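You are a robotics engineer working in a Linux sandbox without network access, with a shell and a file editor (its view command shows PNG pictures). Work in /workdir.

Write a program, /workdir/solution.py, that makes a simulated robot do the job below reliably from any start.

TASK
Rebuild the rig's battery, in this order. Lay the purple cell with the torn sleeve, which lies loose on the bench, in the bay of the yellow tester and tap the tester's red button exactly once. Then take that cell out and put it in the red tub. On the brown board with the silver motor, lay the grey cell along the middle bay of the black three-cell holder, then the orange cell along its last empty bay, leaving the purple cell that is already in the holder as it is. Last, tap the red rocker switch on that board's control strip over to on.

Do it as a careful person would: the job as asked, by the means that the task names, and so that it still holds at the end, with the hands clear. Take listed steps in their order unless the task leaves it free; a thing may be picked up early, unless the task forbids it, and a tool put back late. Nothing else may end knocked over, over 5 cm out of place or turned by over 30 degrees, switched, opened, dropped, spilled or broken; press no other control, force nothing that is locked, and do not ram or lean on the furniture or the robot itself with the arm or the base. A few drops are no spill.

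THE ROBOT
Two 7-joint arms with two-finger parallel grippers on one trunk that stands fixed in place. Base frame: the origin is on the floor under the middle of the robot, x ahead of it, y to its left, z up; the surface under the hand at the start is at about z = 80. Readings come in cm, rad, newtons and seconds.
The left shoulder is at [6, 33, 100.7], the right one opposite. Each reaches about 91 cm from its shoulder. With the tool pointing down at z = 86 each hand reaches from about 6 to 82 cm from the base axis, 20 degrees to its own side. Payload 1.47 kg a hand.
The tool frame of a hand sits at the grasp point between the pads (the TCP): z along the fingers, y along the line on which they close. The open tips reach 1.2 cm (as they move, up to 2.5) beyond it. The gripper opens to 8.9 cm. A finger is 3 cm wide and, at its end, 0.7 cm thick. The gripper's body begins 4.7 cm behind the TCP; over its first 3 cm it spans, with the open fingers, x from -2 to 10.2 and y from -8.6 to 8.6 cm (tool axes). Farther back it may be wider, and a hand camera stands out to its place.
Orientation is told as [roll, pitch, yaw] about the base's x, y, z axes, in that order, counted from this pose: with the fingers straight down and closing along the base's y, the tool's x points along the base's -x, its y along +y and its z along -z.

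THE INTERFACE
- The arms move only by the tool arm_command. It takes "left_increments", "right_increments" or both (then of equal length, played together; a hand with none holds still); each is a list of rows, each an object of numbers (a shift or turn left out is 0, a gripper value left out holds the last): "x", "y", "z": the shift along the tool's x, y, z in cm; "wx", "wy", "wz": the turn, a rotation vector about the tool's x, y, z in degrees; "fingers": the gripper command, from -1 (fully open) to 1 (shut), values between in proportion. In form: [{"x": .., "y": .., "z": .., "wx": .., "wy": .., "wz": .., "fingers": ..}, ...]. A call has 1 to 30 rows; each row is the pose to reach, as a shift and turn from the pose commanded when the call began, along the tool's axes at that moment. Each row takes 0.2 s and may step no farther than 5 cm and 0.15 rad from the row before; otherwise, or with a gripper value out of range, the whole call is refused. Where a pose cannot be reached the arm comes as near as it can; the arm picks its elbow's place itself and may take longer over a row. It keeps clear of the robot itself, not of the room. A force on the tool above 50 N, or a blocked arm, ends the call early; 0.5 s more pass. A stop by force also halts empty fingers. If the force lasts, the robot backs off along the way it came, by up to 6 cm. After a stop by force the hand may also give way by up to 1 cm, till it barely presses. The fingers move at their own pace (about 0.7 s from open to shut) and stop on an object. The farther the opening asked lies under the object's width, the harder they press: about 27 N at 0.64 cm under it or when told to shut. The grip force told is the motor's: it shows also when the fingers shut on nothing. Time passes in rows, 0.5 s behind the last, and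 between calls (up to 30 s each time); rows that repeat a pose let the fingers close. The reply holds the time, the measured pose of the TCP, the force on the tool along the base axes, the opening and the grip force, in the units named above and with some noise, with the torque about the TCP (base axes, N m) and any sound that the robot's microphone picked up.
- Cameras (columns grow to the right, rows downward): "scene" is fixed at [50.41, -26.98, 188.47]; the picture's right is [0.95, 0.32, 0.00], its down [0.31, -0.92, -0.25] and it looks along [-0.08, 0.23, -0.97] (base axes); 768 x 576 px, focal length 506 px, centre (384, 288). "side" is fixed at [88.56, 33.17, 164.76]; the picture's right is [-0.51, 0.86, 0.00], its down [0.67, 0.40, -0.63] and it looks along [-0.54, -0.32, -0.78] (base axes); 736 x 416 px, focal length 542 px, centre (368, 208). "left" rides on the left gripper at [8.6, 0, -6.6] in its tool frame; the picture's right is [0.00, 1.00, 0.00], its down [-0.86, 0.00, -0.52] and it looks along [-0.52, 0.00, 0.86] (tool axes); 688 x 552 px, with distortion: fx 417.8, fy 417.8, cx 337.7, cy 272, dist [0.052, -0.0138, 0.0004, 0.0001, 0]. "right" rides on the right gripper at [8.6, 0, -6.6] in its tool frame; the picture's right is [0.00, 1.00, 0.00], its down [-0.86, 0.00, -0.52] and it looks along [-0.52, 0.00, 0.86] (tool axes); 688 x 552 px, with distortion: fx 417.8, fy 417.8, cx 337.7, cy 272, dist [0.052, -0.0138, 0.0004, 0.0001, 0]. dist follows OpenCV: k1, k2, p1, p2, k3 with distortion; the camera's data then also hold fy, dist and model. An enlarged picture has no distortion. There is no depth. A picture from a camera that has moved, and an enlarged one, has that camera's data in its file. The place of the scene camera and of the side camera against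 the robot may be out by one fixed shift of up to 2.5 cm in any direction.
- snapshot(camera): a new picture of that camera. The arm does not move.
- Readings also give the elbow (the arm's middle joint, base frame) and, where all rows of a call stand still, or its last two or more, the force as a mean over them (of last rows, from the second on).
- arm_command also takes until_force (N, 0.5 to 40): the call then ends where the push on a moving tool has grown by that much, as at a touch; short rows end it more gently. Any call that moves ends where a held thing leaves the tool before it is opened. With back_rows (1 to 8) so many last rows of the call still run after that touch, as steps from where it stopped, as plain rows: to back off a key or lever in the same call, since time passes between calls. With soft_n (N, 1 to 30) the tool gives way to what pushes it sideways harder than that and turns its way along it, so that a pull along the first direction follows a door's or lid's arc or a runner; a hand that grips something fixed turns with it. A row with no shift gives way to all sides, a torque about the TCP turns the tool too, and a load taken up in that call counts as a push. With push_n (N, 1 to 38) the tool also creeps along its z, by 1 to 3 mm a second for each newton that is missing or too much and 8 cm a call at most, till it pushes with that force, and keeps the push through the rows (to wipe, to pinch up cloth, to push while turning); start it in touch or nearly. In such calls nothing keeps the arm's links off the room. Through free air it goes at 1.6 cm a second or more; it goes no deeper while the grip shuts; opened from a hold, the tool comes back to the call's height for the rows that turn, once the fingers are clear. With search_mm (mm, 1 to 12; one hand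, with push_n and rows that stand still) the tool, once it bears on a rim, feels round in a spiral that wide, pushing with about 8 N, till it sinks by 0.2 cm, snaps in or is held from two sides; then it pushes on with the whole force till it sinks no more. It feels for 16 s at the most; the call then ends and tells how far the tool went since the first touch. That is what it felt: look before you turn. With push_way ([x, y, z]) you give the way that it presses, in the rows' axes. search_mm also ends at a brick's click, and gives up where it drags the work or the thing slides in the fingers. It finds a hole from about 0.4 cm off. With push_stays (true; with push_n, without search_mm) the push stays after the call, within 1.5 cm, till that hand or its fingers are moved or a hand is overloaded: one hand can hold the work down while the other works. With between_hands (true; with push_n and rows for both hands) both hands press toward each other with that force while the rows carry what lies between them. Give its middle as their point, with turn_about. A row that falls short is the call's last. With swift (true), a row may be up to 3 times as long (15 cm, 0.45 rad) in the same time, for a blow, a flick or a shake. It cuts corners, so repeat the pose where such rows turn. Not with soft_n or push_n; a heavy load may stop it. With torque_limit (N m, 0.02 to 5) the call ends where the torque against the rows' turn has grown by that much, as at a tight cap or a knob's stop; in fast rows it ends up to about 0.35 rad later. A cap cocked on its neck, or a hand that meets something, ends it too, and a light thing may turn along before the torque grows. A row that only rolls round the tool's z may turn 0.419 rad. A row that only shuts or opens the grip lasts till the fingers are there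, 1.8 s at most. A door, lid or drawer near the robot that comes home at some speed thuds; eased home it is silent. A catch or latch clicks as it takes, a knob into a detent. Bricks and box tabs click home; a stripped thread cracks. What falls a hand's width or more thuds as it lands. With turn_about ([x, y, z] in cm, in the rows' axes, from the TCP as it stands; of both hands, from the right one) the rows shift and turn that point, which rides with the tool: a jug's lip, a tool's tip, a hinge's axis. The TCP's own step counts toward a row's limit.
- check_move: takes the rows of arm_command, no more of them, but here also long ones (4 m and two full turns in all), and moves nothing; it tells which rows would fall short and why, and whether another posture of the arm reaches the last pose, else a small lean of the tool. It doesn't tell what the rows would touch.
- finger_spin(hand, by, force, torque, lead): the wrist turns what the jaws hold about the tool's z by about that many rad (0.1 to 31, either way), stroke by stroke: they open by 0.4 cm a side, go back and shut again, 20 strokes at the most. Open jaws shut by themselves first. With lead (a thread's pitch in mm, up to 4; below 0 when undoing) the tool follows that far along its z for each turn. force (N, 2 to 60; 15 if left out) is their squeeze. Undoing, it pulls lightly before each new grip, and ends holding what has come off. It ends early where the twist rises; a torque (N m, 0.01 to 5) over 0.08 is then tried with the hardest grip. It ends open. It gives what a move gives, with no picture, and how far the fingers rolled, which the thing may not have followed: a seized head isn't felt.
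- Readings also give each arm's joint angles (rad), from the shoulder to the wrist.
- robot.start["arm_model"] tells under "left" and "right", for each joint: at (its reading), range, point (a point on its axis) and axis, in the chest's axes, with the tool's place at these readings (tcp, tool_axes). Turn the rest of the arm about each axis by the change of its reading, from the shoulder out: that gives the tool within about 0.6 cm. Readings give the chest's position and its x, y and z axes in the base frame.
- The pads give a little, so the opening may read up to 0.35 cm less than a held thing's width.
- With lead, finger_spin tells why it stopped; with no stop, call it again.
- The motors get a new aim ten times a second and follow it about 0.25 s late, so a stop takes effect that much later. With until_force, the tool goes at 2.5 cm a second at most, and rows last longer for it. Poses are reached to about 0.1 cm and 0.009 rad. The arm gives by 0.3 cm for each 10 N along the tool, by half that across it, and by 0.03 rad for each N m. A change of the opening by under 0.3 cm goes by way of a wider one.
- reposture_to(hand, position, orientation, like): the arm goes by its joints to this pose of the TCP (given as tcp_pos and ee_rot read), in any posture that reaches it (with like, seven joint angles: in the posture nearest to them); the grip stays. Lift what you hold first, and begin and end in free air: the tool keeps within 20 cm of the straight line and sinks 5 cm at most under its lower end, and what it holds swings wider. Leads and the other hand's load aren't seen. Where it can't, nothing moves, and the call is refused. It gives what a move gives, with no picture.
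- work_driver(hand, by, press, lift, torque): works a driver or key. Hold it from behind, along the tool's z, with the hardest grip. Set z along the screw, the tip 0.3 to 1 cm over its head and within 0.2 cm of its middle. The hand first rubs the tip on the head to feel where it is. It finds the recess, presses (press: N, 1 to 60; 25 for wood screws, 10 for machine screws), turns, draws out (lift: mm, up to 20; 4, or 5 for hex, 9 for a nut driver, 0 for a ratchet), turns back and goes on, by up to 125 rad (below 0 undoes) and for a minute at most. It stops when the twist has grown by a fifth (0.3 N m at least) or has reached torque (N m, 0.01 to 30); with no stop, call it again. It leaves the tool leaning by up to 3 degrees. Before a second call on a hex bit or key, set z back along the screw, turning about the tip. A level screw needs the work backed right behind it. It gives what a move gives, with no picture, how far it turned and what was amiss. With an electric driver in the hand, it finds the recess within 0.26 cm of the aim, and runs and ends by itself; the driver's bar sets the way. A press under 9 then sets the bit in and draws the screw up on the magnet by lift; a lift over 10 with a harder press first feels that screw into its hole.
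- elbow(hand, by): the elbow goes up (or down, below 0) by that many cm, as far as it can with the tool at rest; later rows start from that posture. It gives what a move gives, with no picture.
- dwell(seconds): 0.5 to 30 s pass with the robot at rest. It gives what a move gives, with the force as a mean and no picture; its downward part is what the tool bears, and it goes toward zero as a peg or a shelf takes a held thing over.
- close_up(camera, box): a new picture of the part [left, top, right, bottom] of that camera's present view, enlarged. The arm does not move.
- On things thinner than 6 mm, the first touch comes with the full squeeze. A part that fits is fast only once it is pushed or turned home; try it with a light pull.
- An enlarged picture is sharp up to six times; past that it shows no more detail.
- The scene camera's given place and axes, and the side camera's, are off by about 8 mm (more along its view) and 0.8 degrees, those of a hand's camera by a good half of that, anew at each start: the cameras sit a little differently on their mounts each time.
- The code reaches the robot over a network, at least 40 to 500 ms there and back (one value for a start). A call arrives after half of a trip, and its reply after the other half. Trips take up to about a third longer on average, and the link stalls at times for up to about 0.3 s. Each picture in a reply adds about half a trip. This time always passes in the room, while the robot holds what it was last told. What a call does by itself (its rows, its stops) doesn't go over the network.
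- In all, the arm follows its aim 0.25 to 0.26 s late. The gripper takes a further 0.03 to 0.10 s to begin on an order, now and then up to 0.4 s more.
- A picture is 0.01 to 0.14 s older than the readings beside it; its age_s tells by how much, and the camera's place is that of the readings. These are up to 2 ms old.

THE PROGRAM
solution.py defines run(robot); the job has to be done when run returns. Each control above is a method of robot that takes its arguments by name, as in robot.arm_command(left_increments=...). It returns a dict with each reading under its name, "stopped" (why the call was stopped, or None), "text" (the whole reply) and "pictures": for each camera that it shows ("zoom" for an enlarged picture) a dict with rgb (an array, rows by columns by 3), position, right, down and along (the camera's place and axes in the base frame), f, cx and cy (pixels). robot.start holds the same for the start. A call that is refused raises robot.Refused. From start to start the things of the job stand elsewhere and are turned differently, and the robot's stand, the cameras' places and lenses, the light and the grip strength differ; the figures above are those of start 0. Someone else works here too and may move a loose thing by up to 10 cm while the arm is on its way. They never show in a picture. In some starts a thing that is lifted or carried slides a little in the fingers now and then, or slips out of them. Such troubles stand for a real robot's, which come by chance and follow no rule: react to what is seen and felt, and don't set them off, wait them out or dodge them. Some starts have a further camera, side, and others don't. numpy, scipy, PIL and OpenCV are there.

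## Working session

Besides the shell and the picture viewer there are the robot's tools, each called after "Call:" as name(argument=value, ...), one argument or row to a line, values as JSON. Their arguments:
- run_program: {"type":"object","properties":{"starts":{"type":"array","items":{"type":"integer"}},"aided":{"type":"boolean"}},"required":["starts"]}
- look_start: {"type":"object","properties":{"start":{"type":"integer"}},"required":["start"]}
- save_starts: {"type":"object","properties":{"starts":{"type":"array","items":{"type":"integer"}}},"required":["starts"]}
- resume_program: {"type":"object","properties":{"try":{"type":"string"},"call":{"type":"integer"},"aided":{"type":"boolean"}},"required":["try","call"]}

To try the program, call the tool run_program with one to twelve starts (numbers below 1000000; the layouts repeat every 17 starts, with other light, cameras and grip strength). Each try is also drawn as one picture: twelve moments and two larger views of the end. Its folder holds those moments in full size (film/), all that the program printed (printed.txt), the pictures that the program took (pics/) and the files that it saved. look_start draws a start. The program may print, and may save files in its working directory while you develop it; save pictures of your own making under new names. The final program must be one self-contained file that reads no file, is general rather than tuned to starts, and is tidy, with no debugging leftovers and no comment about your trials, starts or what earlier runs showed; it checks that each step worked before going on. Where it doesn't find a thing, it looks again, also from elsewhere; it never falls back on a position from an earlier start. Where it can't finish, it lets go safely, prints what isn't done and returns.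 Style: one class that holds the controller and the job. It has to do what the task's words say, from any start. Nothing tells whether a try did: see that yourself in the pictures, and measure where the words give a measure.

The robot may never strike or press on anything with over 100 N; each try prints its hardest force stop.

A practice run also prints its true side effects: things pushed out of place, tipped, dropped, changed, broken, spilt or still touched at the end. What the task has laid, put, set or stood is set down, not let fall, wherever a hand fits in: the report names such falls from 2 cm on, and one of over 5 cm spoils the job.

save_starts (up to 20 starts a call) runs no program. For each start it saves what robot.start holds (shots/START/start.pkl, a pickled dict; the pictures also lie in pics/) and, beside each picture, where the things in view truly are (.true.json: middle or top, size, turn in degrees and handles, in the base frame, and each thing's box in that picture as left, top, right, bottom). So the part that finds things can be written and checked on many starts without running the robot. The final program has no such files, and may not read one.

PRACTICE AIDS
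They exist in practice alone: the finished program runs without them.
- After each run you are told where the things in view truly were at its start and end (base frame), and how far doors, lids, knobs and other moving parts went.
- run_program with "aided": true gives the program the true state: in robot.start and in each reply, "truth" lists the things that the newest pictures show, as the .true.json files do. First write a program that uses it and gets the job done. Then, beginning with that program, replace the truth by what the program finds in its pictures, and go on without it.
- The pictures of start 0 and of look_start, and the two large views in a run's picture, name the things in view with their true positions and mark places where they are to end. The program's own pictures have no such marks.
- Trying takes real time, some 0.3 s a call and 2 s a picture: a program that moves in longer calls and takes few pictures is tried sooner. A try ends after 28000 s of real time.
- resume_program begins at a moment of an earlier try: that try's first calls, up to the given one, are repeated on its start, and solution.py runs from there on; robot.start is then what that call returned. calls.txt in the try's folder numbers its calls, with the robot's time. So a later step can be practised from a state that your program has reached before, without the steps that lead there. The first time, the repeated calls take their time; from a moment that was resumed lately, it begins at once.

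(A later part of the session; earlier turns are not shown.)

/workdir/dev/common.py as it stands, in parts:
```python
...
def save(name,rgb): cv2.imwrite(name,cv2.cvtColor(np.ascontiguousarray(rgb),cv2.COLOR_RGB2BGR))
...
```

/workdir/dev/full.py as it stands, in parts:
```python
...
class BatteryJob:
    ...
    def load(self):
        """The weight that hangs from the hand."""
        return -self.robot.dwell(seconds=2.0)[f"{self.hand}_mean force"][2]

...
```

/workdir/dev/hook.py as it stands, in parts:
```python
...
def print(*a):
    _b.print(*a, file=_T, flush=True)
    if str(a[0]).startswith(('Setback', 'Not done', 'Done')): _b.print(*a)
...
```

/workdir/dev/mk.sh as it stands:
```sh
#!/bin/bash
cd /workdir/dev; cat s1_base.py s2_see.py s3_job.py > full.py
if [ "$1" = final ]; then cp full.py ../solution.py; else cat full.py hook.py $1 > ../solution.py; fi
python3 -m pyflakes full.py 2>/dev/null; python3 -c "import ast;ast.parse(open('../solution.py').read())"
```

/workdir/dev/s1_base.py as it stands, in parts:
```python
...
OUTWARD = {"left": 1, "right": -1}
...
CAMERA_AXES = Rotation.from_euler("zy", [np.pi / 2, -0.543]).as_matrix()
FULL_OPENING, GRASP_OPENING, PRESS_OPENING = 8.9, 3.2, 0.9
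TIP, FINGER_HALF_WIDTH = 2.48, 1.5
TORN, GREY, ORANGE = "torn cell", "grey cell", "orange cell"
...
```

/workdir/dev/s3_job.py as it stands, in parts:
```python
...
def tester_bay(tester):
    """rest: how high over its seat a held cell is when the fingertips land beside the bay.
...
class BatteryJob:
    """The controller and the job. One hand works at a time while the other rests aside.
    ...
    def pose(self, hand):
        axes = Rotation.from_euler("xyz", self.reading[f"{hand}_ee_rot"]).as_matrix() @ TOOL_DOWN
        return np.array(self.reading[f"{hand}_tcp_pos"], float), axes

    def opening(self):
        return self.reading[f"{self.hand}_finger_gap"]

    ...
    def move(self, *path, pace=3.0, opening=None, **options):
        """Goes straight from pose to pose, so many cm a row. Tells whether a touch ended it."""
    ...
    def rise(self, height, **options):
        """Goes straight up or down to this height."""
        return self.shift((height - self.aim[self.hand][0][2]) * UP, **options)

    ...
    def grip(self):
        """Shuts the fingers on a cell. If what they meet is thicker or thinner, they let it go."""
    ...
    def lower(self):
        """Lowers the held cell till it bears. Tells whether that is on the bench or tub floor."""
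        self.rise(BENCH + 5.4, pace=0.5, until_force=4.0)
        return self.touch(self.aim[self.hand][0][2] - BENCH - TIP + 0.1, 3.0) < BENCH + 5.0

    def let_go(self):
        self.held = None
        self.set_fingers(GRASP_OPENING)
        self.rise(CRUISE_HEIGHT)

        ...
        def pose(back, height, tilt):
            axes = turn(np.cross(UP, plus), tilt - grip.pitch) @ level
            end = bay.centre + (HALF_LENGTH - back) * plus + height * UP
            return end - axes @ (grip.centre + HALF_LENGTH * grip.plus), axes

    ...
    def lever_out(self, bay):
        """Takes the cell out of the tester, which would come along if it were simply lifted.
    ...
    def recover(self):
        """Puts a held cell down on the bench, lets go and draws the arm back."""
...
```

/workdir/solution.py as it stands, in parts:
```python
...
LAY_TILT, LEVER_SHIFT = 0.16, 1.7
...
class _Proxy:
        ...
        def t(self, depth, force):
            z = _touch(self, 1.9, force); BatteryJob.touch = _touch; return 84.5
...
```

```bash
cd /workdir/runs; tail -25 ../solution.py | head -5; for s in 569762 12 3; do echo == $s; grep -B2 -A4 "touch 2.20" 037_start$s/trace.txt | cut -c1-200; grep -A3 -m1 -E "gap 2\.[5-7].* " <(grep " r tcp" 037_start$s/cells.txt) | cut -c1-150;  done; grep -B8 -A12 "Setback" 037_start3/trace.txt | cut -c1-200
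```

```text
        near = [t for t in T if 'lithium' in t['name'] and 'centre' in t and np.linalg.norm(np.array(t['centre']) - p) < 9]
        _b.print(f"c{_N[0]} {r['time_s']:.1f}s {h[0]} tcp {p} gap {r[h + '_finger_gap']:.2f} F {F}", *[f"| {t['name'][:6]} {t['centre']} yaw {t['yaw']} z {t['foot_top_z']} tool {(np.array(t['centre']) - p) @ ax}" for t in near if t['name'][:6] != 'purple'], file=_T2, flush=True)
BatteryJob.play = _play2
def run(robot):
    t = _tm.process_time()
== 569762
[180s #26 r] home_in tester 0.90 -> {centre=[ 48.01 -12.06  80.  ] yaw=89.63 score=1.33}
      lies_in True
[187s #26 r] touch 2.20 3.00 -> 84.41
        F [-4.5 -0.5 20.5] [48.24, -14.22, 84.84] 
[201s #27 r] home_in tub -> {centre=[ 39.59 -43.76  80.  ] yaw=62.98 score=1.54}
[207s #27 r] touch 3.02 3.00 -> 83.58
[212s #28 r] home_in tub -> {centre=[ 39.59 -43.79  80.  ] yaw=62.94 score=1.60}
c86 182.5s r tcp [ 48.08 -13.53  86.25] gap 2.64 F [-0.6  0.1  0.3]
c87 183.5s r tcp [ 48.09 -13.53  86.28] gap 2.64 F [ 0.2  0.1 -0.6]
c88 184.5s r tcp [ 48.04 -13.48  86.16] gap 2.64 F [-0.8  0.6  0.2]
c89 186.8s r tcp [ 48.04 -13.47  84.41] gap 2.64 F [ 0.6 -0.3  0.5]
== 12
[179s #23 r] home_in tester 0.90 -> {centre=[47.98 -6.9  80.  ] yaw=90.68 score=1.31}
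      lies_in True
[188s #23 r] touch 2.20 3.00 -> 84.36
        F [-1.7 -1.1  4.8] [48.13, -8.32, 84.58] 
        F [-6.9 -3.7 25.3] [48.19, -9.08, 84.87] 
[203s #24 r] home_in tub -> {centre=[ 52.59 -31.39  80.  ] yaw=58.18 score=1.54}
[209s #24 r] touch 3.02 3.00 -> 83.48
c76 181.6s r tcp [47.91 -8.46 86.14] gap 2.64 F [ 0.5  0.  -0.3]
c77 182.8s r tcp [47.92 -8.46 86.16] gap 2.64 F [ 0.4 -1.2 -0.4]
c78 184.0s r tcp [47.97 -8.38 86.27] gap 2.64 F [-0.2  0.1  0.4]
c79 185.2s r tcp [48.09 -8.42 86.12] gap 2.64 F [0.  0.2 0. ]
== 3
[185s #23 r] home_in tester 0.90 -> {centre=[ 42.92 -11.87  80.  ] yaw=91.10 score=1.34}
      lies_in True
[195s #23 r] touch 2.20 3.00 -> 84.40
        F [-0.9 -0.9  5.9] [42.89, -13.22, 84.58] 
        F [-4.9 -3.3 23.1] [43.06, -13.96, 84.89] 
[212s #24 r] home_in tub -> {centre=[ 31.18 -29.6   80.  ] yaw=18.89 score=1.57}
[219s #24 r] touch 3.02 3.00 -> 83.52
c52 148.6s r tcp [ 42.8  -12.29  84.62] gap 2.53 F [ 0.2  0.7 -0.5]
c53 150.3s r tcp [ 42.74 -12.28  87.21] gap 2.53 F [0.4 0.  0.5]
c54 151.6s r tcp [ 42.72 -12.3   90.  ] gap 2.53 F [ 0.1  0.8 -0.4]
c55 153.1s r tcp [ 43.79 -12.96  90.04] gap 0.83 F [-0.1 -0.2 -0.1]
        F [-0.9 -0.9  5.9] [42.89, -13.22, 84.58] 
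        F [-4.9 -3.3 23.1] [43.06, -13.96, 84.89] 
[212s #24 r] home_in tub -> {centre=[ 31.18 -29.6   80.  ] yaw=18.89 score=1.57}
[219s #24 r] touch 3.02 3.00 -> 83.52
[225s #25 r] home_in tub -> {centre=[ 31.2  -29.62  80.  ] yaw=18.90 score=1.64}
[236s #26 r] look_down_on grey cell -> {centre=[33.49 -6.64 80.92] yaw=86.31 outline=0.41 ring=0.80 score=2.66}
[251s #27 l] home_in grey cell 3.20 -> {centre=[33.26 -6.66 80.92] yaw=83.10 outline=0.41 ring=0.64 score=2.55}
[281s #27 l] draw_clear  -> None
Setback: the fingers did not get round the grey cell
[302s #29 l] look_down_on grey cell -> {centre=[30.32 -5.79 80.92] yaw=81.96 outline=0.48 ring=0.73 score=2.86}
[306s #30 l] home_in grey cell 3.20 -> {centre=[30.28 -5.88 80.92] yaw=81.79 outline=0.43 ring=0.68 score=2.76}
[320s #30 l] pick_up grey cell -> True
[331s #31 l] home_in holder -> {centre=[66.51  2.77 81.4 ] yaw=91.85 outline=0.66 ring=0.83 score=3.08}
      see_held_cell {centre=[-0.78  0.01  2.28] pitch=-1.15 score=0.56}
[331s #31 l] measure_grip  -> {centre=[-0.78  0.01  2.28] pitch=-1.15 score=0.56}
        F [-3.5  4.5  9.4] [64.35, 2.94, 84.41] 
[357s #32 l] home_in holder 0.90 -> {centre=[66.53  2.63 81.4 ] yaw=91.61 outline=0.53 ring=0.56 score=2.76}
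      lies_in True
[362s #32 l] touch 3.40 9.00 -> 84.53
[364s #32 l] press 0.00 -> 0.02
[367s #33 l] home_in holder 0.90 -> {centre=[66.55  2.62 81.4 ] yaw=91.85 outline=0.73 ring=0.80 score=3.13}
```

```bash
cd /workdir/runs; awk '{t=$2+0} t>245 && t<322' 037_start3/cells.txt | cut -c1-150; ls 037_start3/pics | grep -E "left.png" | tr '\n' ' '; grep -l "did not get round" */printed.txt
```

```text
c97 249.1s l tcp [33.77  1.74 93.25] gap 3.21 F [-0.6  0.  -1. ]
c98 251.4s l tcp [33.7  -7.28 90.03] gap 3.21 F [ 0.4  0.4 -0.7]
c100 255.2s l tcp [33.56 -7.19 87.26] gap 3.21 F [1.3 0.1 0.3]
c101 258.5s l tcp [33.48 -7.27 83.53] gap 3.21 F [ 0.2  0.7 -0.3]
c102 259.9s l tcp [33.47 -7.36 83.74] gap 3.21 F [-0.1  0.  -0.6]
c103 261.2s l tcp [33.46 -7.24 83.74] gap 3.21 F [-0.5 -0.5 -0.5]
c104 263.3s l tcp [33.46 -7.24 83.75] gap 1.54 F [0.3 0.  0.3]
c105 265.2s l tcp [33.46 -7.24 83.75] gap 3.24 F [-0.3  0.6  0.5]
c106 266.9s l tcp [33.52 -7.14 89.89] gap 3.24 F [0.4 0.1 1.1]
c107 270.6s l tcp [32.23 -6.25 87.74] gap 7.99 F [ 0.6  0.1 -0.2]
c108 274.7s l tcp [32.26 -6.39 82.12] gap 7.99 F [-0.3 -0.3 -0.1]
c109 276.6s l tcp [32.24 -6.37 82.13] gap 6.59 F [ 0.8 -0.2  0.2]
c110 279.1s l tcp [29.38 -5.58 82.34] gap 6.59 F [ 0.3  0.  -0.4]
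c111 281.1s l tcp [29.39 -5.58 82.34] gap 8.02 F [ 0.1 -0.5 -0.2]
c112 282.8s l tcp [29.55 -5.65 89.95] gap 8.02 F [ 0.6 -0.7  0.1]
c113 285.9s l tcp [31.58 19.25 98.96] gap 8.02 F [ 0.5 -0.2  0.9]
c115 294.9s l tcp [33.3   1.76 93.27] gap 3.15 F [ 0.1 -1.  -0.7]
c116 297.3s l tcp [33.2  -7.53 90.12] gap 3.15 F [ 0.   0.3 -0.7]
c118 301.8s l tcp [ 33.02  -9.23 100.07] gap 3.15 F [ 0.7 -0.4 -0.6]
c120 306.1s l tcp [30.3  -6.53 89.88] gap 3.15 F [-0.2  0.4 -0.7]
c122 310.2s l tcp [30.18 -6.64 87.16] gap 3.15 F [-0.6 -0.2 -0.4]
c123 313.6s l tcp [30.12 -6.65 83.3 ] gap 3.15 F [ 0.4 -1.3 -0.2]
c124 314.9s l tcp [30.12 -6.65 83.31] gap 3.15 F [0.4 0.  0. ]
c125 316.2s l tcp [30.17 -6.63 83.18] gap 3.15 F [-0.5  1.2  0.1]
c126 318.1s l tcp [30.17 -6.65 83.19] gap 1.81 F [ 0.8  0.5 -0.3]
c127 320.1s l tcp [30.15 -6.66 88.05] gap 1.81 F [-0.8  0.4 -0.4]
000_left.png 007_left.png 015_left.png 017_left.png 020_left.png 023_left.png 043_left.png 126_left.png 147_left.png 149_left.png 151_left.png 163_left.png 176_left.png 182_left.png 185_left.png 187_left.png 197_left.png 209_left.png 216_left.png 218_left.png 221_left.png 229_left.png 027_start9/printed.txt
028_start4/printed.txt
028_start9/printed.txt
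032_start569762/printed.txt
037_start3/printed.txt
```

```bash
cd /workdir/runs/037_start3; python3 - <<'E'
from PIL import Image
import pickle
ims=[Image.open('pics/'+n) for n in ('126_left.png','151_left.png')]
w,h=ims[0].size
o=Image.new('RGB',(2*w,h))
for i,m in enumerate(ims): o.paste(m,(i*w,0))
o.save('/workdir/dev/o.png')
R=pickle.load(open('replies.pkl','rb'))
print(R[101]['text'][-900:])
E
```

```text
: [33.48, -7.27, 83.53]
left_ee_rot: [0.002, -0.004, 1.459]
left_ft_force: [0.2, 0.7, -0.3]
left_ft_torque: [0.0, -0.01, 0.03]
left_finger_gap: 3.21
left_grasp_force: 0.2
left_joint angles: [-1.192, -0.456, 2.108, 2.119, 0.524, 0.853, -1.082]
left_elbow: [4.12, 17.17, 125.94]
right_tcp_pos: [34.07, -44.11, 107.9]
right_ee_rot: [0.004, 0.002, 1.574]
right_ft_force: [0.7, 0.3, 0.3]
right_ft_torque: [0.02, 0.04, -0.01]
right_finger_gap: 3.19
right_grasp_force: 0.0
right_joint angles: [-2.555, 0.806, 2.529, 2.229, -0.431, 1.618, 1.682]
right_elbow: [-7.53, -45.79, 124.2]
left joints allow a turn about the tool's z of: [2.269, -4.538]
chest position: [0.01, -0.0, 100.71]
chest axes: [[1.0, 0.0, 0.0], [0.0, 1.0, 0.0], [0.0, 0.0, 1.0]]
stopped in row 12 (left hand): the force on the tool changed by as much as was asked; the commanded pose now lies on the row's line, as far along as the tool got
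```

View /workdir/dev/o.png

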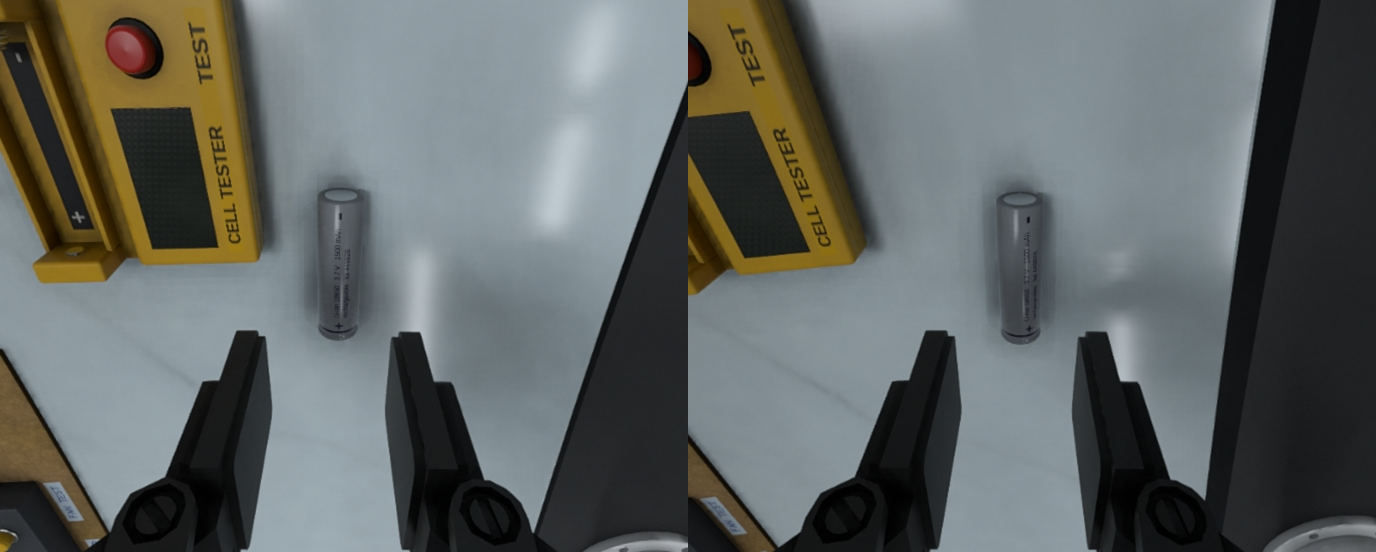

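```bash
cd /workdir; sed -i 's/FULL_OPENING, GRASP_OPENING, PRESS_OPENING = 8.9, 3.2, 0.9/FULL_OPENING, GRASP_OPENING, PRESS_OPENING = 8.9, 2.9, 0.9/' dev/s1_base.py; cat dev/s1_base.py dev/s2_see.py dev/s3_job.py > solution.py; cat >> solution.py <<'E'

def run(robot):
    global turn
    np.set_printoptions(suppress=True, precision=2)
    job = BatteryJob.__new__(BatteryJob)
    job.robot, job.reading, job.hand, job.held, job.laid = robot, robot.start, "right", None, {TORN}
    job.aim = {h: job.pose(h) for h in OUTWARD}
    job.shoulder = {"left": np.array([6, 33, 100.7]), "right": np.array([6, -33, 100.7])}
    def state(label):
        T = robot.snapshot(camera="scene")["truth"]
        T = T["things"] if isinstance(T, dict) else T
        print(label, job.pose("right")[0], job.opening(), [(t["name"], t.get("centre"), t.get("yaw")) for t in T if "torn" in t["name"] or t["name"] == "cell tester"])
    print("grip", job.grip(), job.opening())
    job.recover(); state("after recover")
    bay = tester_bay(Record(centre=np.array([48.0, -11.8, 80.0]), yaw=np.pi / 2))
    job.hand = "right"
    lin = np.linspace
    np.linspace = lambda a, b, n, **k: lin(a, 0.01 if b == 0.32 else b, n, **k)
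    try:
        job.lever_out(bay)
    except RuntimeError as e:
        print("raised", e); state("set back")
        job.recover(); state("after recover")
    np.linspace = lin
    job.hand = "right"
    job.lever_out(bay); state("out"); print(job.held, job.load())
    job.rise(86); job.move((np.array([38, -25.0, 88]), job.aim["right"][1])); job.lower(); job.let_go()
E
```

```text
(no output)
```

Call:
resume_program(
  try="runs/032_start569762",
  call=88,
  aided=true,
)

```text
start 569762: the program crashed; ended at 198 s after 6 calls; force stops 0; side effects: none; picture: runs/038_start569762/film.png
truly, at the start (base frame, cm): lithium cell with the torn sleeve middle [37.6, 4.3, 80.9], turned -79.0 degrees; tester bay top [48.0, -11.8, 81.3], turned -90.0 degrees; test button middle [44.1, -14.9, 82.3], slid to -0.0 (shut 0.0, open 0.2); spent cell tub middle [39.6, -43.8, 82.0], turned -117.0 degrees; grey lithium cell middle [28.4, -6.1, 80.9], turned 42.0 degrees; centre holder bay top [69.6, 2.2, 80.4], turned -88.0 degrees; orange lithium cell middle [35.8, 28.5, 80.9], turned 65.0 degrees; front holder bay top [67.6, 2.6, 80.4], turned -88.0 degrees; load switch middle [58.8, 25.0, 82.4], turned to -12.0 degrees (shut -12.0, open 12.0); tester bay spring middle [48.0, -15.2, 82.2], slid to -0.16 (shut -0.2, open 0.1); cell tester middle [45.4, -12.0, 81.5], turned -90.0 degrees; speed dial middle [58.8, 15.5, 82.9], turned to 0.0 degrees (shut 0.0, open 240.0); charge switch middle [58.8, 20.5, 82.4], turned to -12.0 degrees (shut -12.0, open 12.0); fan test button middle [58.8, 9.8, 82.5], slid to -0.0 (shut 0.0, open 0.2); fibreboard mounting pad middle [59.0, -21.5, 80.3], turned -98.0 degrees
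truly, at the end (base frame, cm): lithium cell with the torn sleeve middle [48.0, -11.8, 82.2], turned 90.0 degrees; tester bay top [48.0, -11.8, 81.3], turned -90.0 degrees; test button middle [44.1, -14.9, 82.3], slid to -0.0 (shut 0.0, open 0.2); spent cell tub middle [39.6, -43.8, 82.0], turned -117.0 degrees; grey lithium cell middle [28.4, -6.1, 80.9], turned 42.0 degrees; centre holder bay top [69.6, 2.2, 80.4], turned -88.0 degrees; orange lithium cell middle [35.8, 28.5, 80.9], turned 65.0 degrees; front holder bay top [67.6, 2.6, 80.4], turned -88.0 degrees; load switch middle [58.8, 25.0, 82.4], turned to -12.0 degrees (shut -12.0, open 12.0); cap middle [41.5, -65.0, 92.9], turned -90.0 degrees; bottle of rinse water middle [41.5, -65.0, 86.8], turned -90.0 degrees; fibreboard offcut middle [58.0, 40.0, 80.1], turned -20.0 degrees; flux cleaning toothbrush middle [32.5, -70.0, 80.8], turned -82.0 degrees; fibreboard offcut middle [65.0, 38.8, 80.1], turned 20.0 degrees; charge switch middle [58.8, 20.5, 82.4], turned to -12.0 degrees (shut -12.0, open 12.0); cell tester middle [45.5, -12.0, 81.5], turned -90.0 degrees
truly, parts that move: test button slides from 0 (shut) to 2 (open) mm: -0 at the start, -0 to -0 on the way, -0 at the end; load switch turns from -12 (shut) to 12 (open) degrees: -12 at the start, -12 to -12 on the way, -12 at the end; tester bay spring slides from -2 (shut) to 1 (open) mm: -1.6 at the start, -1.6 to -0.2 on the way, -0.2 at the end; speed dial turns from 0 (shut) to 240 (open) degrees: 0 at the start, 0 to 0 on the way, 0 at the end; charge switch turns from -12 (shut) to 12 (open) degrees: -12 at the start, -12 to -12 on the way, -12 at the end; fan test button slides from 0 (shut) to 2 (open) mm: -0 at the start, -0 to -0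 on the way, -0 at the end; front holder bay spring slides from -2 (shut) to 1 (open) mm: -1.6 at the start, -1.6 to -1.6 on the way, -1.6 at the end
grip False 2.91
Traceback (most recent call last):
  File "solution.py", line 1220, in run
    job.recover(); state("after recover")
                   ~~~~~^^^^^^^^^^^^^^^^^
  File "solution.py", line 1218, in state
    print(label, job.pose("right")[0], job.opening(), [(t["name"], t.get("centre"), t.get("yaw")) for t in T if "torn" in t["name"] or t["name"] == "cell tester"])
                                       ~~~~~~~~~~~^^
  File "solution.py", line 597, in opening
    return self.reading[f"{self.hand}_finger_gap"]
           ~~~~~~~~~~~~^^^^^^^^^^^^^^^^^^^^^^^^^^^
KeyError: 'None_finger_gap'
```

```bash
cd /workdir; sed -i 's/job.pose("right")\[0\], job.opening(), /job.pose("right")[0], job.reading["right_finger_gap"], /' solution.py
```

```text
(no output)
```

Call:
resume_program(
  try="runs/032_start569762",
  call=88,
  aided=true,
)

```text
start 569762: the program crashed; ended at 227 s after 22 calls; force stops 0; side effects: none; picture: runs/039_start569762/film.png
truly, at the start (base frame, cm): lithium cell with the torn sleeve middle [37.6, 4.3, 80.9], turned -79.0 degrees; tester bay top [48.0, -11.8, 81.3], turned -90.0 degrees; test button middle [44.1, -14.9, 82.3], slid to -0.0 (shut 0.0, open 0.2); spent cell tub middle [39.6, -43.8, 82.0], turned -117.0 degrees; grey lithium cell middle [28.4, -6.1, 80.9], turned 42.0 degrees; centre holder bay top [69.6, 2.2, 80.4], turned -88.0 degrees; orange lithium cell middle [35.8, 28.5, 80.9], turned 65.0 degrees; front holder bay top [67.6, 2.6, 80.4], turned -88.0 degrees; load switch middle [58.8, 25.0, 82.4], turned to -12.0 degrees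 (shut -12.0, open 12.0); tester bay spring middle [48.0, -15.2, 82.2], slid to -0.16 (shut -0.2, open 0.1); cell tester middle [45.4, -12.0, 81.5], turned -90.0 degrees; speed dial middle [58.8, 15.5, 82.9], turned to 0.0 degrees (shut 0.0, open 240.0); charge switch middle [58.8, 20.5, 82.4], turned to -12.0 degrees (shut -12.0, open 12.0); fan test button middle [58.8, 9.8, 82.5], slid to -0.0 (shut 0.0, open 0.2); fibreboard mounting pad middle [59.0, -21.5, 80.3], turned -98.0 degrees
truly, at the end (base frame, cm): lithium cell with the torn sleeve middle [47.0, -11.6, 82.9], turned 60.0 degrees; tester bay top [48.9, -11.7, 81.3], turned -89.0 degrees; test button middle [45.1, -14.9, 82.3], slid to -0.0 (shut 0.0, open 0.2); spent cell tub middle [39.6, -43.8, 82.0], turned -117.0 degrees; grey lithium cell middle [28.4, -6.1, 80.9], turned 42.0 degrees; centre holder bay top [69.6, 2.2, 80.4], turned -88.0 degrees; orange lithium cell middle [35.8, 28.5, 80.9], turned 65.0 degrees; front holder bay top [67.6, 2.6, 80.4], turned -88.0 degrees; load switch middle [58.8, 25.0, 82.4], turned to -12.0 degrees (shut -12.0, open 12.0); tester bay spring middle [49.0, -15.2, 82.2], slid to -0.16 (shut -0.2, open 0.1); cell tester middle [46.4, -12.0, 81.5], turned -89.0 degrees; fibreboard mounting pad middle [59.0, -21.5, 80.3], turned -98.0 degrees; front holder bay spring middle [67.7, -0.8, 81.4], slid to -0.16 (shut -0.2, open 0.1); fan test button middle [58.8, 9.8, 82.5], slid to -0.0 (shut 0.0, open 0.2); red motor wire middle [65.7, 9.3, 83.8]; purple lithium cell middle [71.5, 2.8, 81.4], turned 92.0 degrees
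truly, parts that move: test button slides from 0 (shut) to 2 (open) mm: -0 at the start, -0 to -0 on the way, -0 at the end; load switch turns from -12 (shut) to 12 (open) degrees: -12 at the start, -12 to -12 on the way, -12 at the end; tester bay spring slides from -2 (shut) to 1 (open) mm: -1.6 at the start, -1.6 to -0.1 on the way, -1.6 at the end; speed dial turns from 0 (shut) to 240 (open) degrees: 0 at the start, 0 to 0 on the way, 0 at the end; charge switch turns from -12 (shut) to 12 (open) degrees: -12 at the start, -12 to -12 on the way, -12 at the end; fan test button slides from 0 (shut) to 2 (open) mm: -0 at the start, -0 to -0 on the way, -0 at the end; front holder bay spring slides from -2 (shut) to 1 (open) mm: -1.6 at the start, -1.6 to -1.6 on the way, -1.6 at the end
grip False 2.91
after recover [ 34.01 -44.   107.99] 2.87 [('lithium cell with the torn sleeve', [48.0, -11.8, 82.2], 90.0)]
Traceback (most recent call last):
  File "solution.py", line 1232, in run
    job.lever_out(bay); state("out"); print(job.held, job.load())
    ~~~~~~~~~~~~~^^^^^
  File "solution.py", line 1021, in lever_out
    self.seat(TORN, self.view_laid(TORN, "tester", tester_bay))
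                    ~~~~~~~~~~~~~~^^^^^^^^^^^^^^^^^^^^^^^^^^^^
  File "solution.py", line 987, in view_laid
    bay = self.view_bay(station, bay_of)
  File "solution.py", line 981, in view_bay
    self.locate(station)
    ~~~~~~~~~~~^^^^^^^^^
  File "solution.py", line 774, in locate
    if name in self.known:
               ^^^^^^^^^^
AttributeError: 'BatteryJob' object has no attribute 'known'
```

```bash
cd /workdir; python3 - <<'E'
s=open('solution.py').read()
s=s.replace("    global turn\n","    global LEVER_SHIFT\n")
s=s.replace("    lin = np.linspace\n","    lin = np.linspace; LEVER_SHIFT = -0.2\n")
s=s.replace("        job.lever_out(bay)\n    except","        job.lever_out(bay); print('no raise', job.load()); state('x'); return\n    except")
s=s.replace("    np.linspace = lin\n","    np.linspace = lin; LEVER_SHIFT = 1.7\n")
open('solution.py','w').write(s)
E
```

```text
(no output)
```

Call:
resume_program(
  try="runs/032_start569762",
  call=88,
  aided=true,
)

```text
start 569762: the program ran to its end; ended at 224 s after 19 calls; force stops 0; side effects: cell is still touched; picture: runs/040_start569762/film.png
truly, at the start (base frame, cm): lithium cell with the torn sleeve middle [37.6, 4.3, 80.9], turned -79.0 degrees; tester bay top [48.0, -11.8, 81.3], turned -90.0 degrees; test button middle [44.1, -14.9, 82.3], slid to -0.0 (shut 0.0, open 0.2); spent cell tub middle [39.6, -43.8, 82.0], turned -117.0 degrees; grey lithium cell middle [28.4, -6.1, 80.9], turned 42.0 degrees; centre holder bay top [69.6, 2.2, 80.4], turned -88.0 degrees; orange lithium cell middle [35.8, 28.5, 80.9], turned 65.0 degrees; front holder bay top [67.6, 2.6, 80.4], turned -88.0 degrees; load switch middle [58.8, 25.0, 82.4], turned to -12.0 degrees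 (shut -12.0, open 12.0); tester bay spring middle [48.0, -15.2, 82.2], slid to -0.16 (shut -0.2, open 0.1); cell tester middle [45.4, -12.0, 81.5], turned -90.0 degrees; speed dial middle [58.8, 15.5, 82.9], turned to 0.0 degrees (shut 0.0, open 240.0); charge switch middle [58.8, 20.5, 82.4], turned to -12.0 degrees (shut -12.0, open 12.0); fan test button middle [58.8, 9.8, 82.5], slid to -0.0 (shut 0.0, open 0.2); fibreboard mounting pad middle [59.0, -21.5, 80.3], turned -98.0 degrees
truly, at the end (base frame, cm): lithium cell with the torn sleeve middle [48.0, -11.8, 85.5], turned 90.0 degrees; tester bay top [49.2, -11.8, 81.3], turned -90.0 degrees; test button middle [45.3, -14.9, 82.3], slid to -0.0 (shut 0.0, open 0.2); spent cell tub middle [39.6, -43.8, 82.0], turned -117.0 degrees; grey lithium cell middle [28.4, -6.1, 80.9], turned 42.0 degrees; centre holder bay top [69.6, 2.2, 80.4], turned -88.0 degrees; orange lithium cell middle [35.8, 28.5, 80.9], turned 65.0 degrees; front holder bay top [67.6, 2.6, 80.4], turned -88.0 degrees; load switch middle [58.8, 25.0, 82.4], turned to -12.0 degrees (shut -12.0, open 12.0); cell tester middle [46.7, -12.0, 81.5], turned -90.0 degrees; fibreboard mounting pad middle [59.0, -21.5, 80.3], turned -98.0 degrees; front holder bay spring middle [67.7, -0.8, 81.4], slid to -0.16 (shut -0.2, open 0.1); fan test button middle [58.8, 9.8, 82.5], slid to -0.0 (shut 0.0, open 0.2); red motor wire middle [65.7, 9.3, 83.8]; purple lithium cell middle [71.5, 2.8, 81.4], turned 92.0 degrees; black current sensor link wire middle [66.2, 9.0, 81.0]
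truly, parts that move: test button slides from 0 (shut) to 2 (open) mm: -0 at the start, -0 to -0 on the way, -0 at the end; load switch turns from -12 (shut) to 12 (open) degrees: -12 at the start, -12 to -12 on the way, -12 at the end; tester bay spring slides from -2 (shut) to 1 (open) mm: -1.6 at the start, -1.6 to -0.1 on the way, -1.6 at the end; speed dial turns from 0 (shut) to 240 (open) degrees: 0 at the start, 0 to 0 on the way, 0 at the end; charge switch turns from -12 (shut) to 12 (open) degrees: -12 at the start, -12 to -12 on the way, -12 at the end; fan test button slides from 0 (shut) to 2 (open) mm: -0 at the start, -0 to -0 on the way, -0 at the end; front holder bay spring slides from -2 (shut) to 1 (open) mm: -1.6 at the start, -1.6 to -1.6 on the way, -1.6 at the end
grip False 2.91
after recover [ 34.01 -44.   107.99] 2.87 [('lithium cell with the torn sleeve', [48.0, -11.8, 82.2], 90.0)]
no raise 0.37
x [ 47.98 -11.47  87.96] 1.79 [('lithium cell with the torn sleeve', [48.0, -11.8, 85.5], 90.0), ('cell tester', [46.7, -12.0, 81.5], -90.0)]
```

```bash
cd /workdir/dev; cat > inj4.py <<'E'

# ---- development: mishaps at the tester ----
_loads = [2.0]
_load = BatteryJob.load
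def _load2(self):
    real = _load(self); print('load', real)
    return _loads.pop() if _loads else real
BatteryJob.load = _load2
E
./mk.sh inj4.py
```

```text
(no output)
```

Call:
run_program(
  starts=[3,12,20],
  aided=true,
)

```text
start 3: the program ran to its end; ended at 448 s after 184 calls; force stops 0; side effects: none; picture: runs/041_start3/film.png
truly, at the start (base frame, cm): lithium cell with the torn sleeve middle [54.3, -8.9, 80.9], turned 138.0 degrees; tester bay top [43.0, -11.8, 81.3], turned -90.0 degrees; test button middle [39.1, -14.9, 82.3], slid to -0.0 (shut 0.0, open 0.2); spent cell tub middle [31.2, -29.6, 82.0], turned 19.0 degrees; grey lithium cell middle [33.4, -6.6, 80.9], turned 86.0 degrees; centre holder bay top [64.6, 2.2, 80.4], turned -88.0 degrees; orange lithium cell middle [34.9, 36.1, 80.9], turned -153.0 degrees; front holder bay top [62.6, 2.6, 80.4], turned -88.0 degrees; load switch middle [53.8, 25.0, 82.4], turned to -12.0 degrees (shut -12.0, open 12.0); tester bay spring middle [43.0, -15.2, 82.2], slid to -0.16 (shut -0.2, open 0.1); cell tester middle [40.4, -12.0, 81.5], turned -90.0 degrees; speed dial middle [53.8, 15.5, 82.9], turned to 0.0 degrees (shut 0.0, open 240.0); charge switch middle [53.8, 20.5, 82.4], turned to -12.0 degrees (shut -12.0, open 12.0); fibreboard mounting pad middle [54.0, -21.5, 80.3], turned -98.0 degrees; fan test button middle [53.8, 9.8, 82.5], slid to -0.0 (shut 0.0, open 0.2); battery board middle [59.0, 13.5, 82.2], turned -90.0 degrees
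truly, at the end (base frame, cm): lithium cell with the torn sleeve middle [31.4, -29.5, 81.1], turned 19.0 degrees; tester bay top [43.3, -11.8, 81.3], turned -100.0 degrees; test button middle [38.9, -14.2, 82.3], slid to -0.0 (shut 0.0, open 0.2); spent cell tub middle [31.2, -29.6, 82.0], turned 19.0 degrees; grey lithium cell middle [64.6, 2.2, 81.4], turned -88.0 degrees; centre holder bay top [64.6, 2.2, 80.4], turned -88.0 degrees; orange lithium cell middle [62.6, 2.6, 81.4], turned 92.0 degrees; front holder bay top [62.6, 2.6, 80.4], turned -88.0 degrees; load switch middle [53.8, 25.0, 82.4], turned to 12.0 degrees (shut -12.0, open 12.0); bottle of rinse water middle [36.5, -65.0, 86.8], turned -90.0 degrees; fibreboard offcut middle [53.0, 40.0, 80.1], turned -20.0 degrees; flux cleaning toothbrush middle [27.5, -70.0, 80.8], turned -82.0 degrees; fibreboard offcut middle [60.0, 38.8, 80.1], turned 20.0 degrees; lab beaker middle [38.0, -75.5, 84.7], turned -90.0 degrees; heatproof board middle [61.0, 54.0, 80.2], turned -90.0 degrees; wired circuit board middle [61.0, 55.0, 81.0], turned -84.0 degrees
truly, parts that move: test button slides from 0 (shut) to 2 (open) mm: -0 at the start, -0 to -0 on the way, -0 at the end; load switch turns from -12 (shut) to 12 (open) degrees: -12 at the start, -12 to 12 on the way, 12 at the end; tester bay spring slides from -2 (shut) to 1 (open) mm: -1.6 at the start, -1.6 to 0.8 on the way, -1.6 at the end; speed dial turns from 0 (shut) to 240 (open) degrees: 0 at the start, 0 to 0 on the way, 0 at the end; charge switch turns from -12 (shut) to 12 (open) degrees: -12 at the start, -12 to -12 on the way, -12 at the end; fan test button slides from 0 (shut) to 2 (open) mm: -0 at the start, -0 to -0 on the way, -0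 at the end; front holder bay spring slides from -2 (shut) to 1 (open) mm: -1.6 at the start, -1.6 to -0.1 on the way, -0.1 at the end; centre holder bay spring slides from -2 (shut) to 1 (open) mm: -1.6 at the start, -1.6 to -0.1 on the way, -0.1 at the end
Setback: the tester came up with the torn cell
Done.

start 12: the program ran to its end; ended at 432 s after 198 calls; force stops 0; side effects: none; picture: runs/041_start12/film.png
truly, at the start (base frame, cm): lithium cell with the torn sleeve middle [40.3, 2.7, 80.9], turned 65.0 degrees; tester bay top [48.0, -6.8, 81.3], turned -90.0 degrees; test button middle [44.1, -9.9, 82.3], slid to -0.0 (shut 0.0, open 0.2); spent cell tub middle [52.6, -31.4, 82.0], turned -122.0 degrees; grey lithium cell middle [40.2, 25.4, 80.9], turned -106.0 degrees; centre holder bay top [69.6, 7.2, 80.4], turned -88.0 degrees; orange lithium cell middle [49.8, 16.6, 80.9], turned 135.0 degrees; front holder bay top [67.6, 7.6, 80.4], turned -88.0 degrees; load switch middle [58.8, 30.0, 82.4], turned to -12.0 degrees (shut -12.0, open 12.0); tester bay spring middle [48.0, -10.2, 82.2], slid to -0.16 (shut -0.2, open 0.1); cell tester middle [45.4, -7.0, 81.5], turned -90.0 degrees; charge switch middle [58.8, 25.5, 82.4], turned to -12.0 degrees (shut -12.0, open 12.0); speed dial middle [58.8, 20.5, 82.9], turned to 0.0 degrees (shut 0.0, open 240.0); fibreboard mounting pad middle [59.0, -16.5, 80.3], turned -98.0 degrees; fan test button middle [58.8, 14.8, 82.5], slid to -0.0 (shut 0.0, open 0.2); battery board middle [64.0, 18.5, 82.2], turned -90.0 degrees
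truly, at the end (base frame, cm): lithium cell with the torn sleeve middle [52.6, -31.1, 81.1], turned 58.0 degrees; tester bay top [48.2, -6.9, 81.3], turned -91.0 degrees; test button middle [44.2, -10.0, 82.3], slid to -0.0 (shut 0.0, open 0.2); spent cell tub middle [52.6, -31.4, 82.0], turned -122.0 degrees; grey lithium cell middle [69.6, 7.1, 81.4], turned -88.0 degrees; centre holder bay top [69.6, 7.1, 80.4], turned -88.0 degrees; orange lithium cell middle [67.6, 7.5, 81.4], turned 92.0 degrees; front holder bay top [67.6, 7.5, 80.4], turned -88.0 degrees; load switch middle [58.9, 29.9, 82.4], turned to 12.0 degrees (shut -12.0, open 12.0); cap middle [41.5, -60.0, 92.9], turned -90.0 degrees; bottle of rinse water middle [41.5, -60.0, 86.8], turned -90.0 degrees; flux cleaning toothbrush middle [32.5, -65.0, 80.8], turned -82.0 degrees; fibreboard offcut middle [58.0, 45.0, 80.1], turned -20.0 degrees; lab beaker middle [43.0, -70.5, 84.7], turned -90.0 degrees; charge switch middle [58.8, 25.4, 82.4], turned to -12.0 degrees (shut -12.0, open 12.0); fibreboard offcut middle [65.0, 43.8, 80.1], turned 20.0 degrees
truly, parts that move: test button slides from 0 (shut) to 2 (open) mm: -0 at the start, -0 to -0 on the way, -0 at the end; load switch turns from -12 (shut) to 12 (open) degrees: -12 at the start, -12 to 12 on the way, 12 at the end; tester bay spring slides from -2 (shut) to 1 (open) mm: -1.6 at the start, -1.6 to 0.5 on the way, -1.6 at the end; charge switch turns from -12 (shut) to 12 (open) degrees: -12 at the start, -12 to -12 on the way, -12 at the end; speed dial turns from 0 (shut) to 240 (open) degrees: 0 at the start, 0 to 0 on the way, 0 at the end; fan test button slides from 0 (shut) to 2 (open) mm: -0 at the start, -0 to -0 on the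 way, -0 at the end; front holder bay spring slides from -2 (shut) to 1 (open) mm: -1.6 at the start, -1.6 to -0.1 on the way, -0.1 at the end; motor shaft turns from 0 (shut) to 360 (open) degrees: 0 at the start, 0 to 600.8 on the way, 600.8 at the end
Setback: the tester came up with the torn cell
Done.

start 20: the program ran to its end; ended at 482 s after 198 calls; force stops 0; side effects: none; picture: runs/041_start20/film.png
truly, at the start (base frame, cm): lithium cell with the torn sleeve middle [54.3, -8.9, 80.9], turned 138.0 degrees; tester bay top [43.0, -11.8, 81.3], turned -90.0 degrees; test button middle [39.1, -14.9, 82.3], slid to -0.0 (shut 0.0, open 0.2); spent cell tub middle [31.2, -29.6, 82.0], turned 19.0 degrees; grey lithium cell middle [33.4, -6.6, 80.9], turned 86.0 degrees; centre holder bay top [64.6, 2.2, 80.4], turned -88.0 degrees; orange lithium cell middle [34.9, 36.1, 80.9], turned -153.0 degrees; front holder bay top [62.6, 2.6, 80.4], turned -88.0 degrees; load switch middle [53.8, 25.0, 82.4], turned to -12.0 degrees (shut -12.0, open 12.0); tester bay spring middle [43.0, -15.2, 82.2], slid to -0.16 (shut -0.2, open 0.1); cell tester middle [40.4, -12.0, 81.5], turned -90.0 degrees; speed dial middle [53.8, 15.5, 82.9], turned to 0.0 degrees (shut 0.0, open 240.0); fibreboard mounting pad middle [54.0, -21.5, 80.3], turned -98.0 degrees; fan test button middle [53.8, 9.8, 82.5], slid to -0.0 (shut 0.0, open 0.2); charge switch middle [53.8, 20.5, 82.4], turned to -12.0 degrees (shut -12.0, open 12.0); red motor wire middle [60.7, 9.3, 83.8]
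truly, at the end (base frame, cm): lithium cell with the torn sleeve middle [31.3, -29.5, 81.1], turned 19.0 degrees; tester bay top [43.6, -12.2, 81.3], turned -95.0 degrees; test button middle [39.4, -15.0, 82.3], slid to -0.0 (shut 0.0, open 0.2); spent cell tub middle [31.2, -29.6, 82.0], turned 19.0 degrees; grey lithium cell middle [64.6, 2.2, 81.4], turned -88.0 degrees; centre holder bay top [64.5, 2.2, 80.4], turned -88.0 degrees; orange lithium cell middle [62.6, 2.6, 81.4], turned 92.0 degrees; front holder bay top [62.5, 2.6, 80.4], turned -88.0 degrees; load switch middle [53.8, 25.0, 82.4], turned to 12.0 degrees (shut -12.0, open 12.0); fibreboard offcut middle [53.0, 40.0, 80.1], turned -20.0 degrees; flux cleaning toothbrush middle [27.5, -70.0, 80.8], turned -82.0 degrees; fibreboard offcut middle [60.0, 38.8, 80.1], turned 20.0 degrees; charge switch middle [53.8, 20.5, 82.4], turned to -12.0 degrees (shut -12.0, open 12.0); heatproof board middle [61.0, 54.0, 80.2], turned -90.0 degrees; wired circuit board middle [61.0, 55.0, 81.0], turned -84.0 degrees; fibreboard mounting pad middle [54.0, -21.5, 80.3], turned -98.0 degrees
truly, parts that move: test button slides from 0 (shut) to 2 (open) mm: -0 at the start, -0 to -0 on the way, -0 at the end; load switch turns from -12 (shut) to 12 (open) degrees: -12 at the start, -12 to 12 on the way, 12 at the end; tester bay spring slides from -2 (shut) to 1 (open) mm: -1.6 at the start, -1.6 to 0.8 on the way, -1.6 at the end; speed dial turns from 0 (shut) to 240 (open) degrees: 0 at the start, 0 to 0 on the way, 0 at the end; fan test button slides from 0 (shut) to 2 (open) mm: -0 at the start, -0 to -0 on the way, -0 at the end; charge switch turns from -12 (shut) to 12 (open) degrees: -12 at the start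, -12 to -12 on the way, -12 at the end; front holder bay spring slides from -2 (shut) to 1 (open) mm: -1.6 at the start, -1.6 to 0.1 on the way, -0.1 at the end; centre holder bay spring slides from -2 (shut) to 1 (open) mm: -1.6 at the start, -1.6 to -0.1 on the way, -0.1 at the end
Setback: the tester came up with the torn cell
Setback: the tester came up with the torn cell
Done.
```

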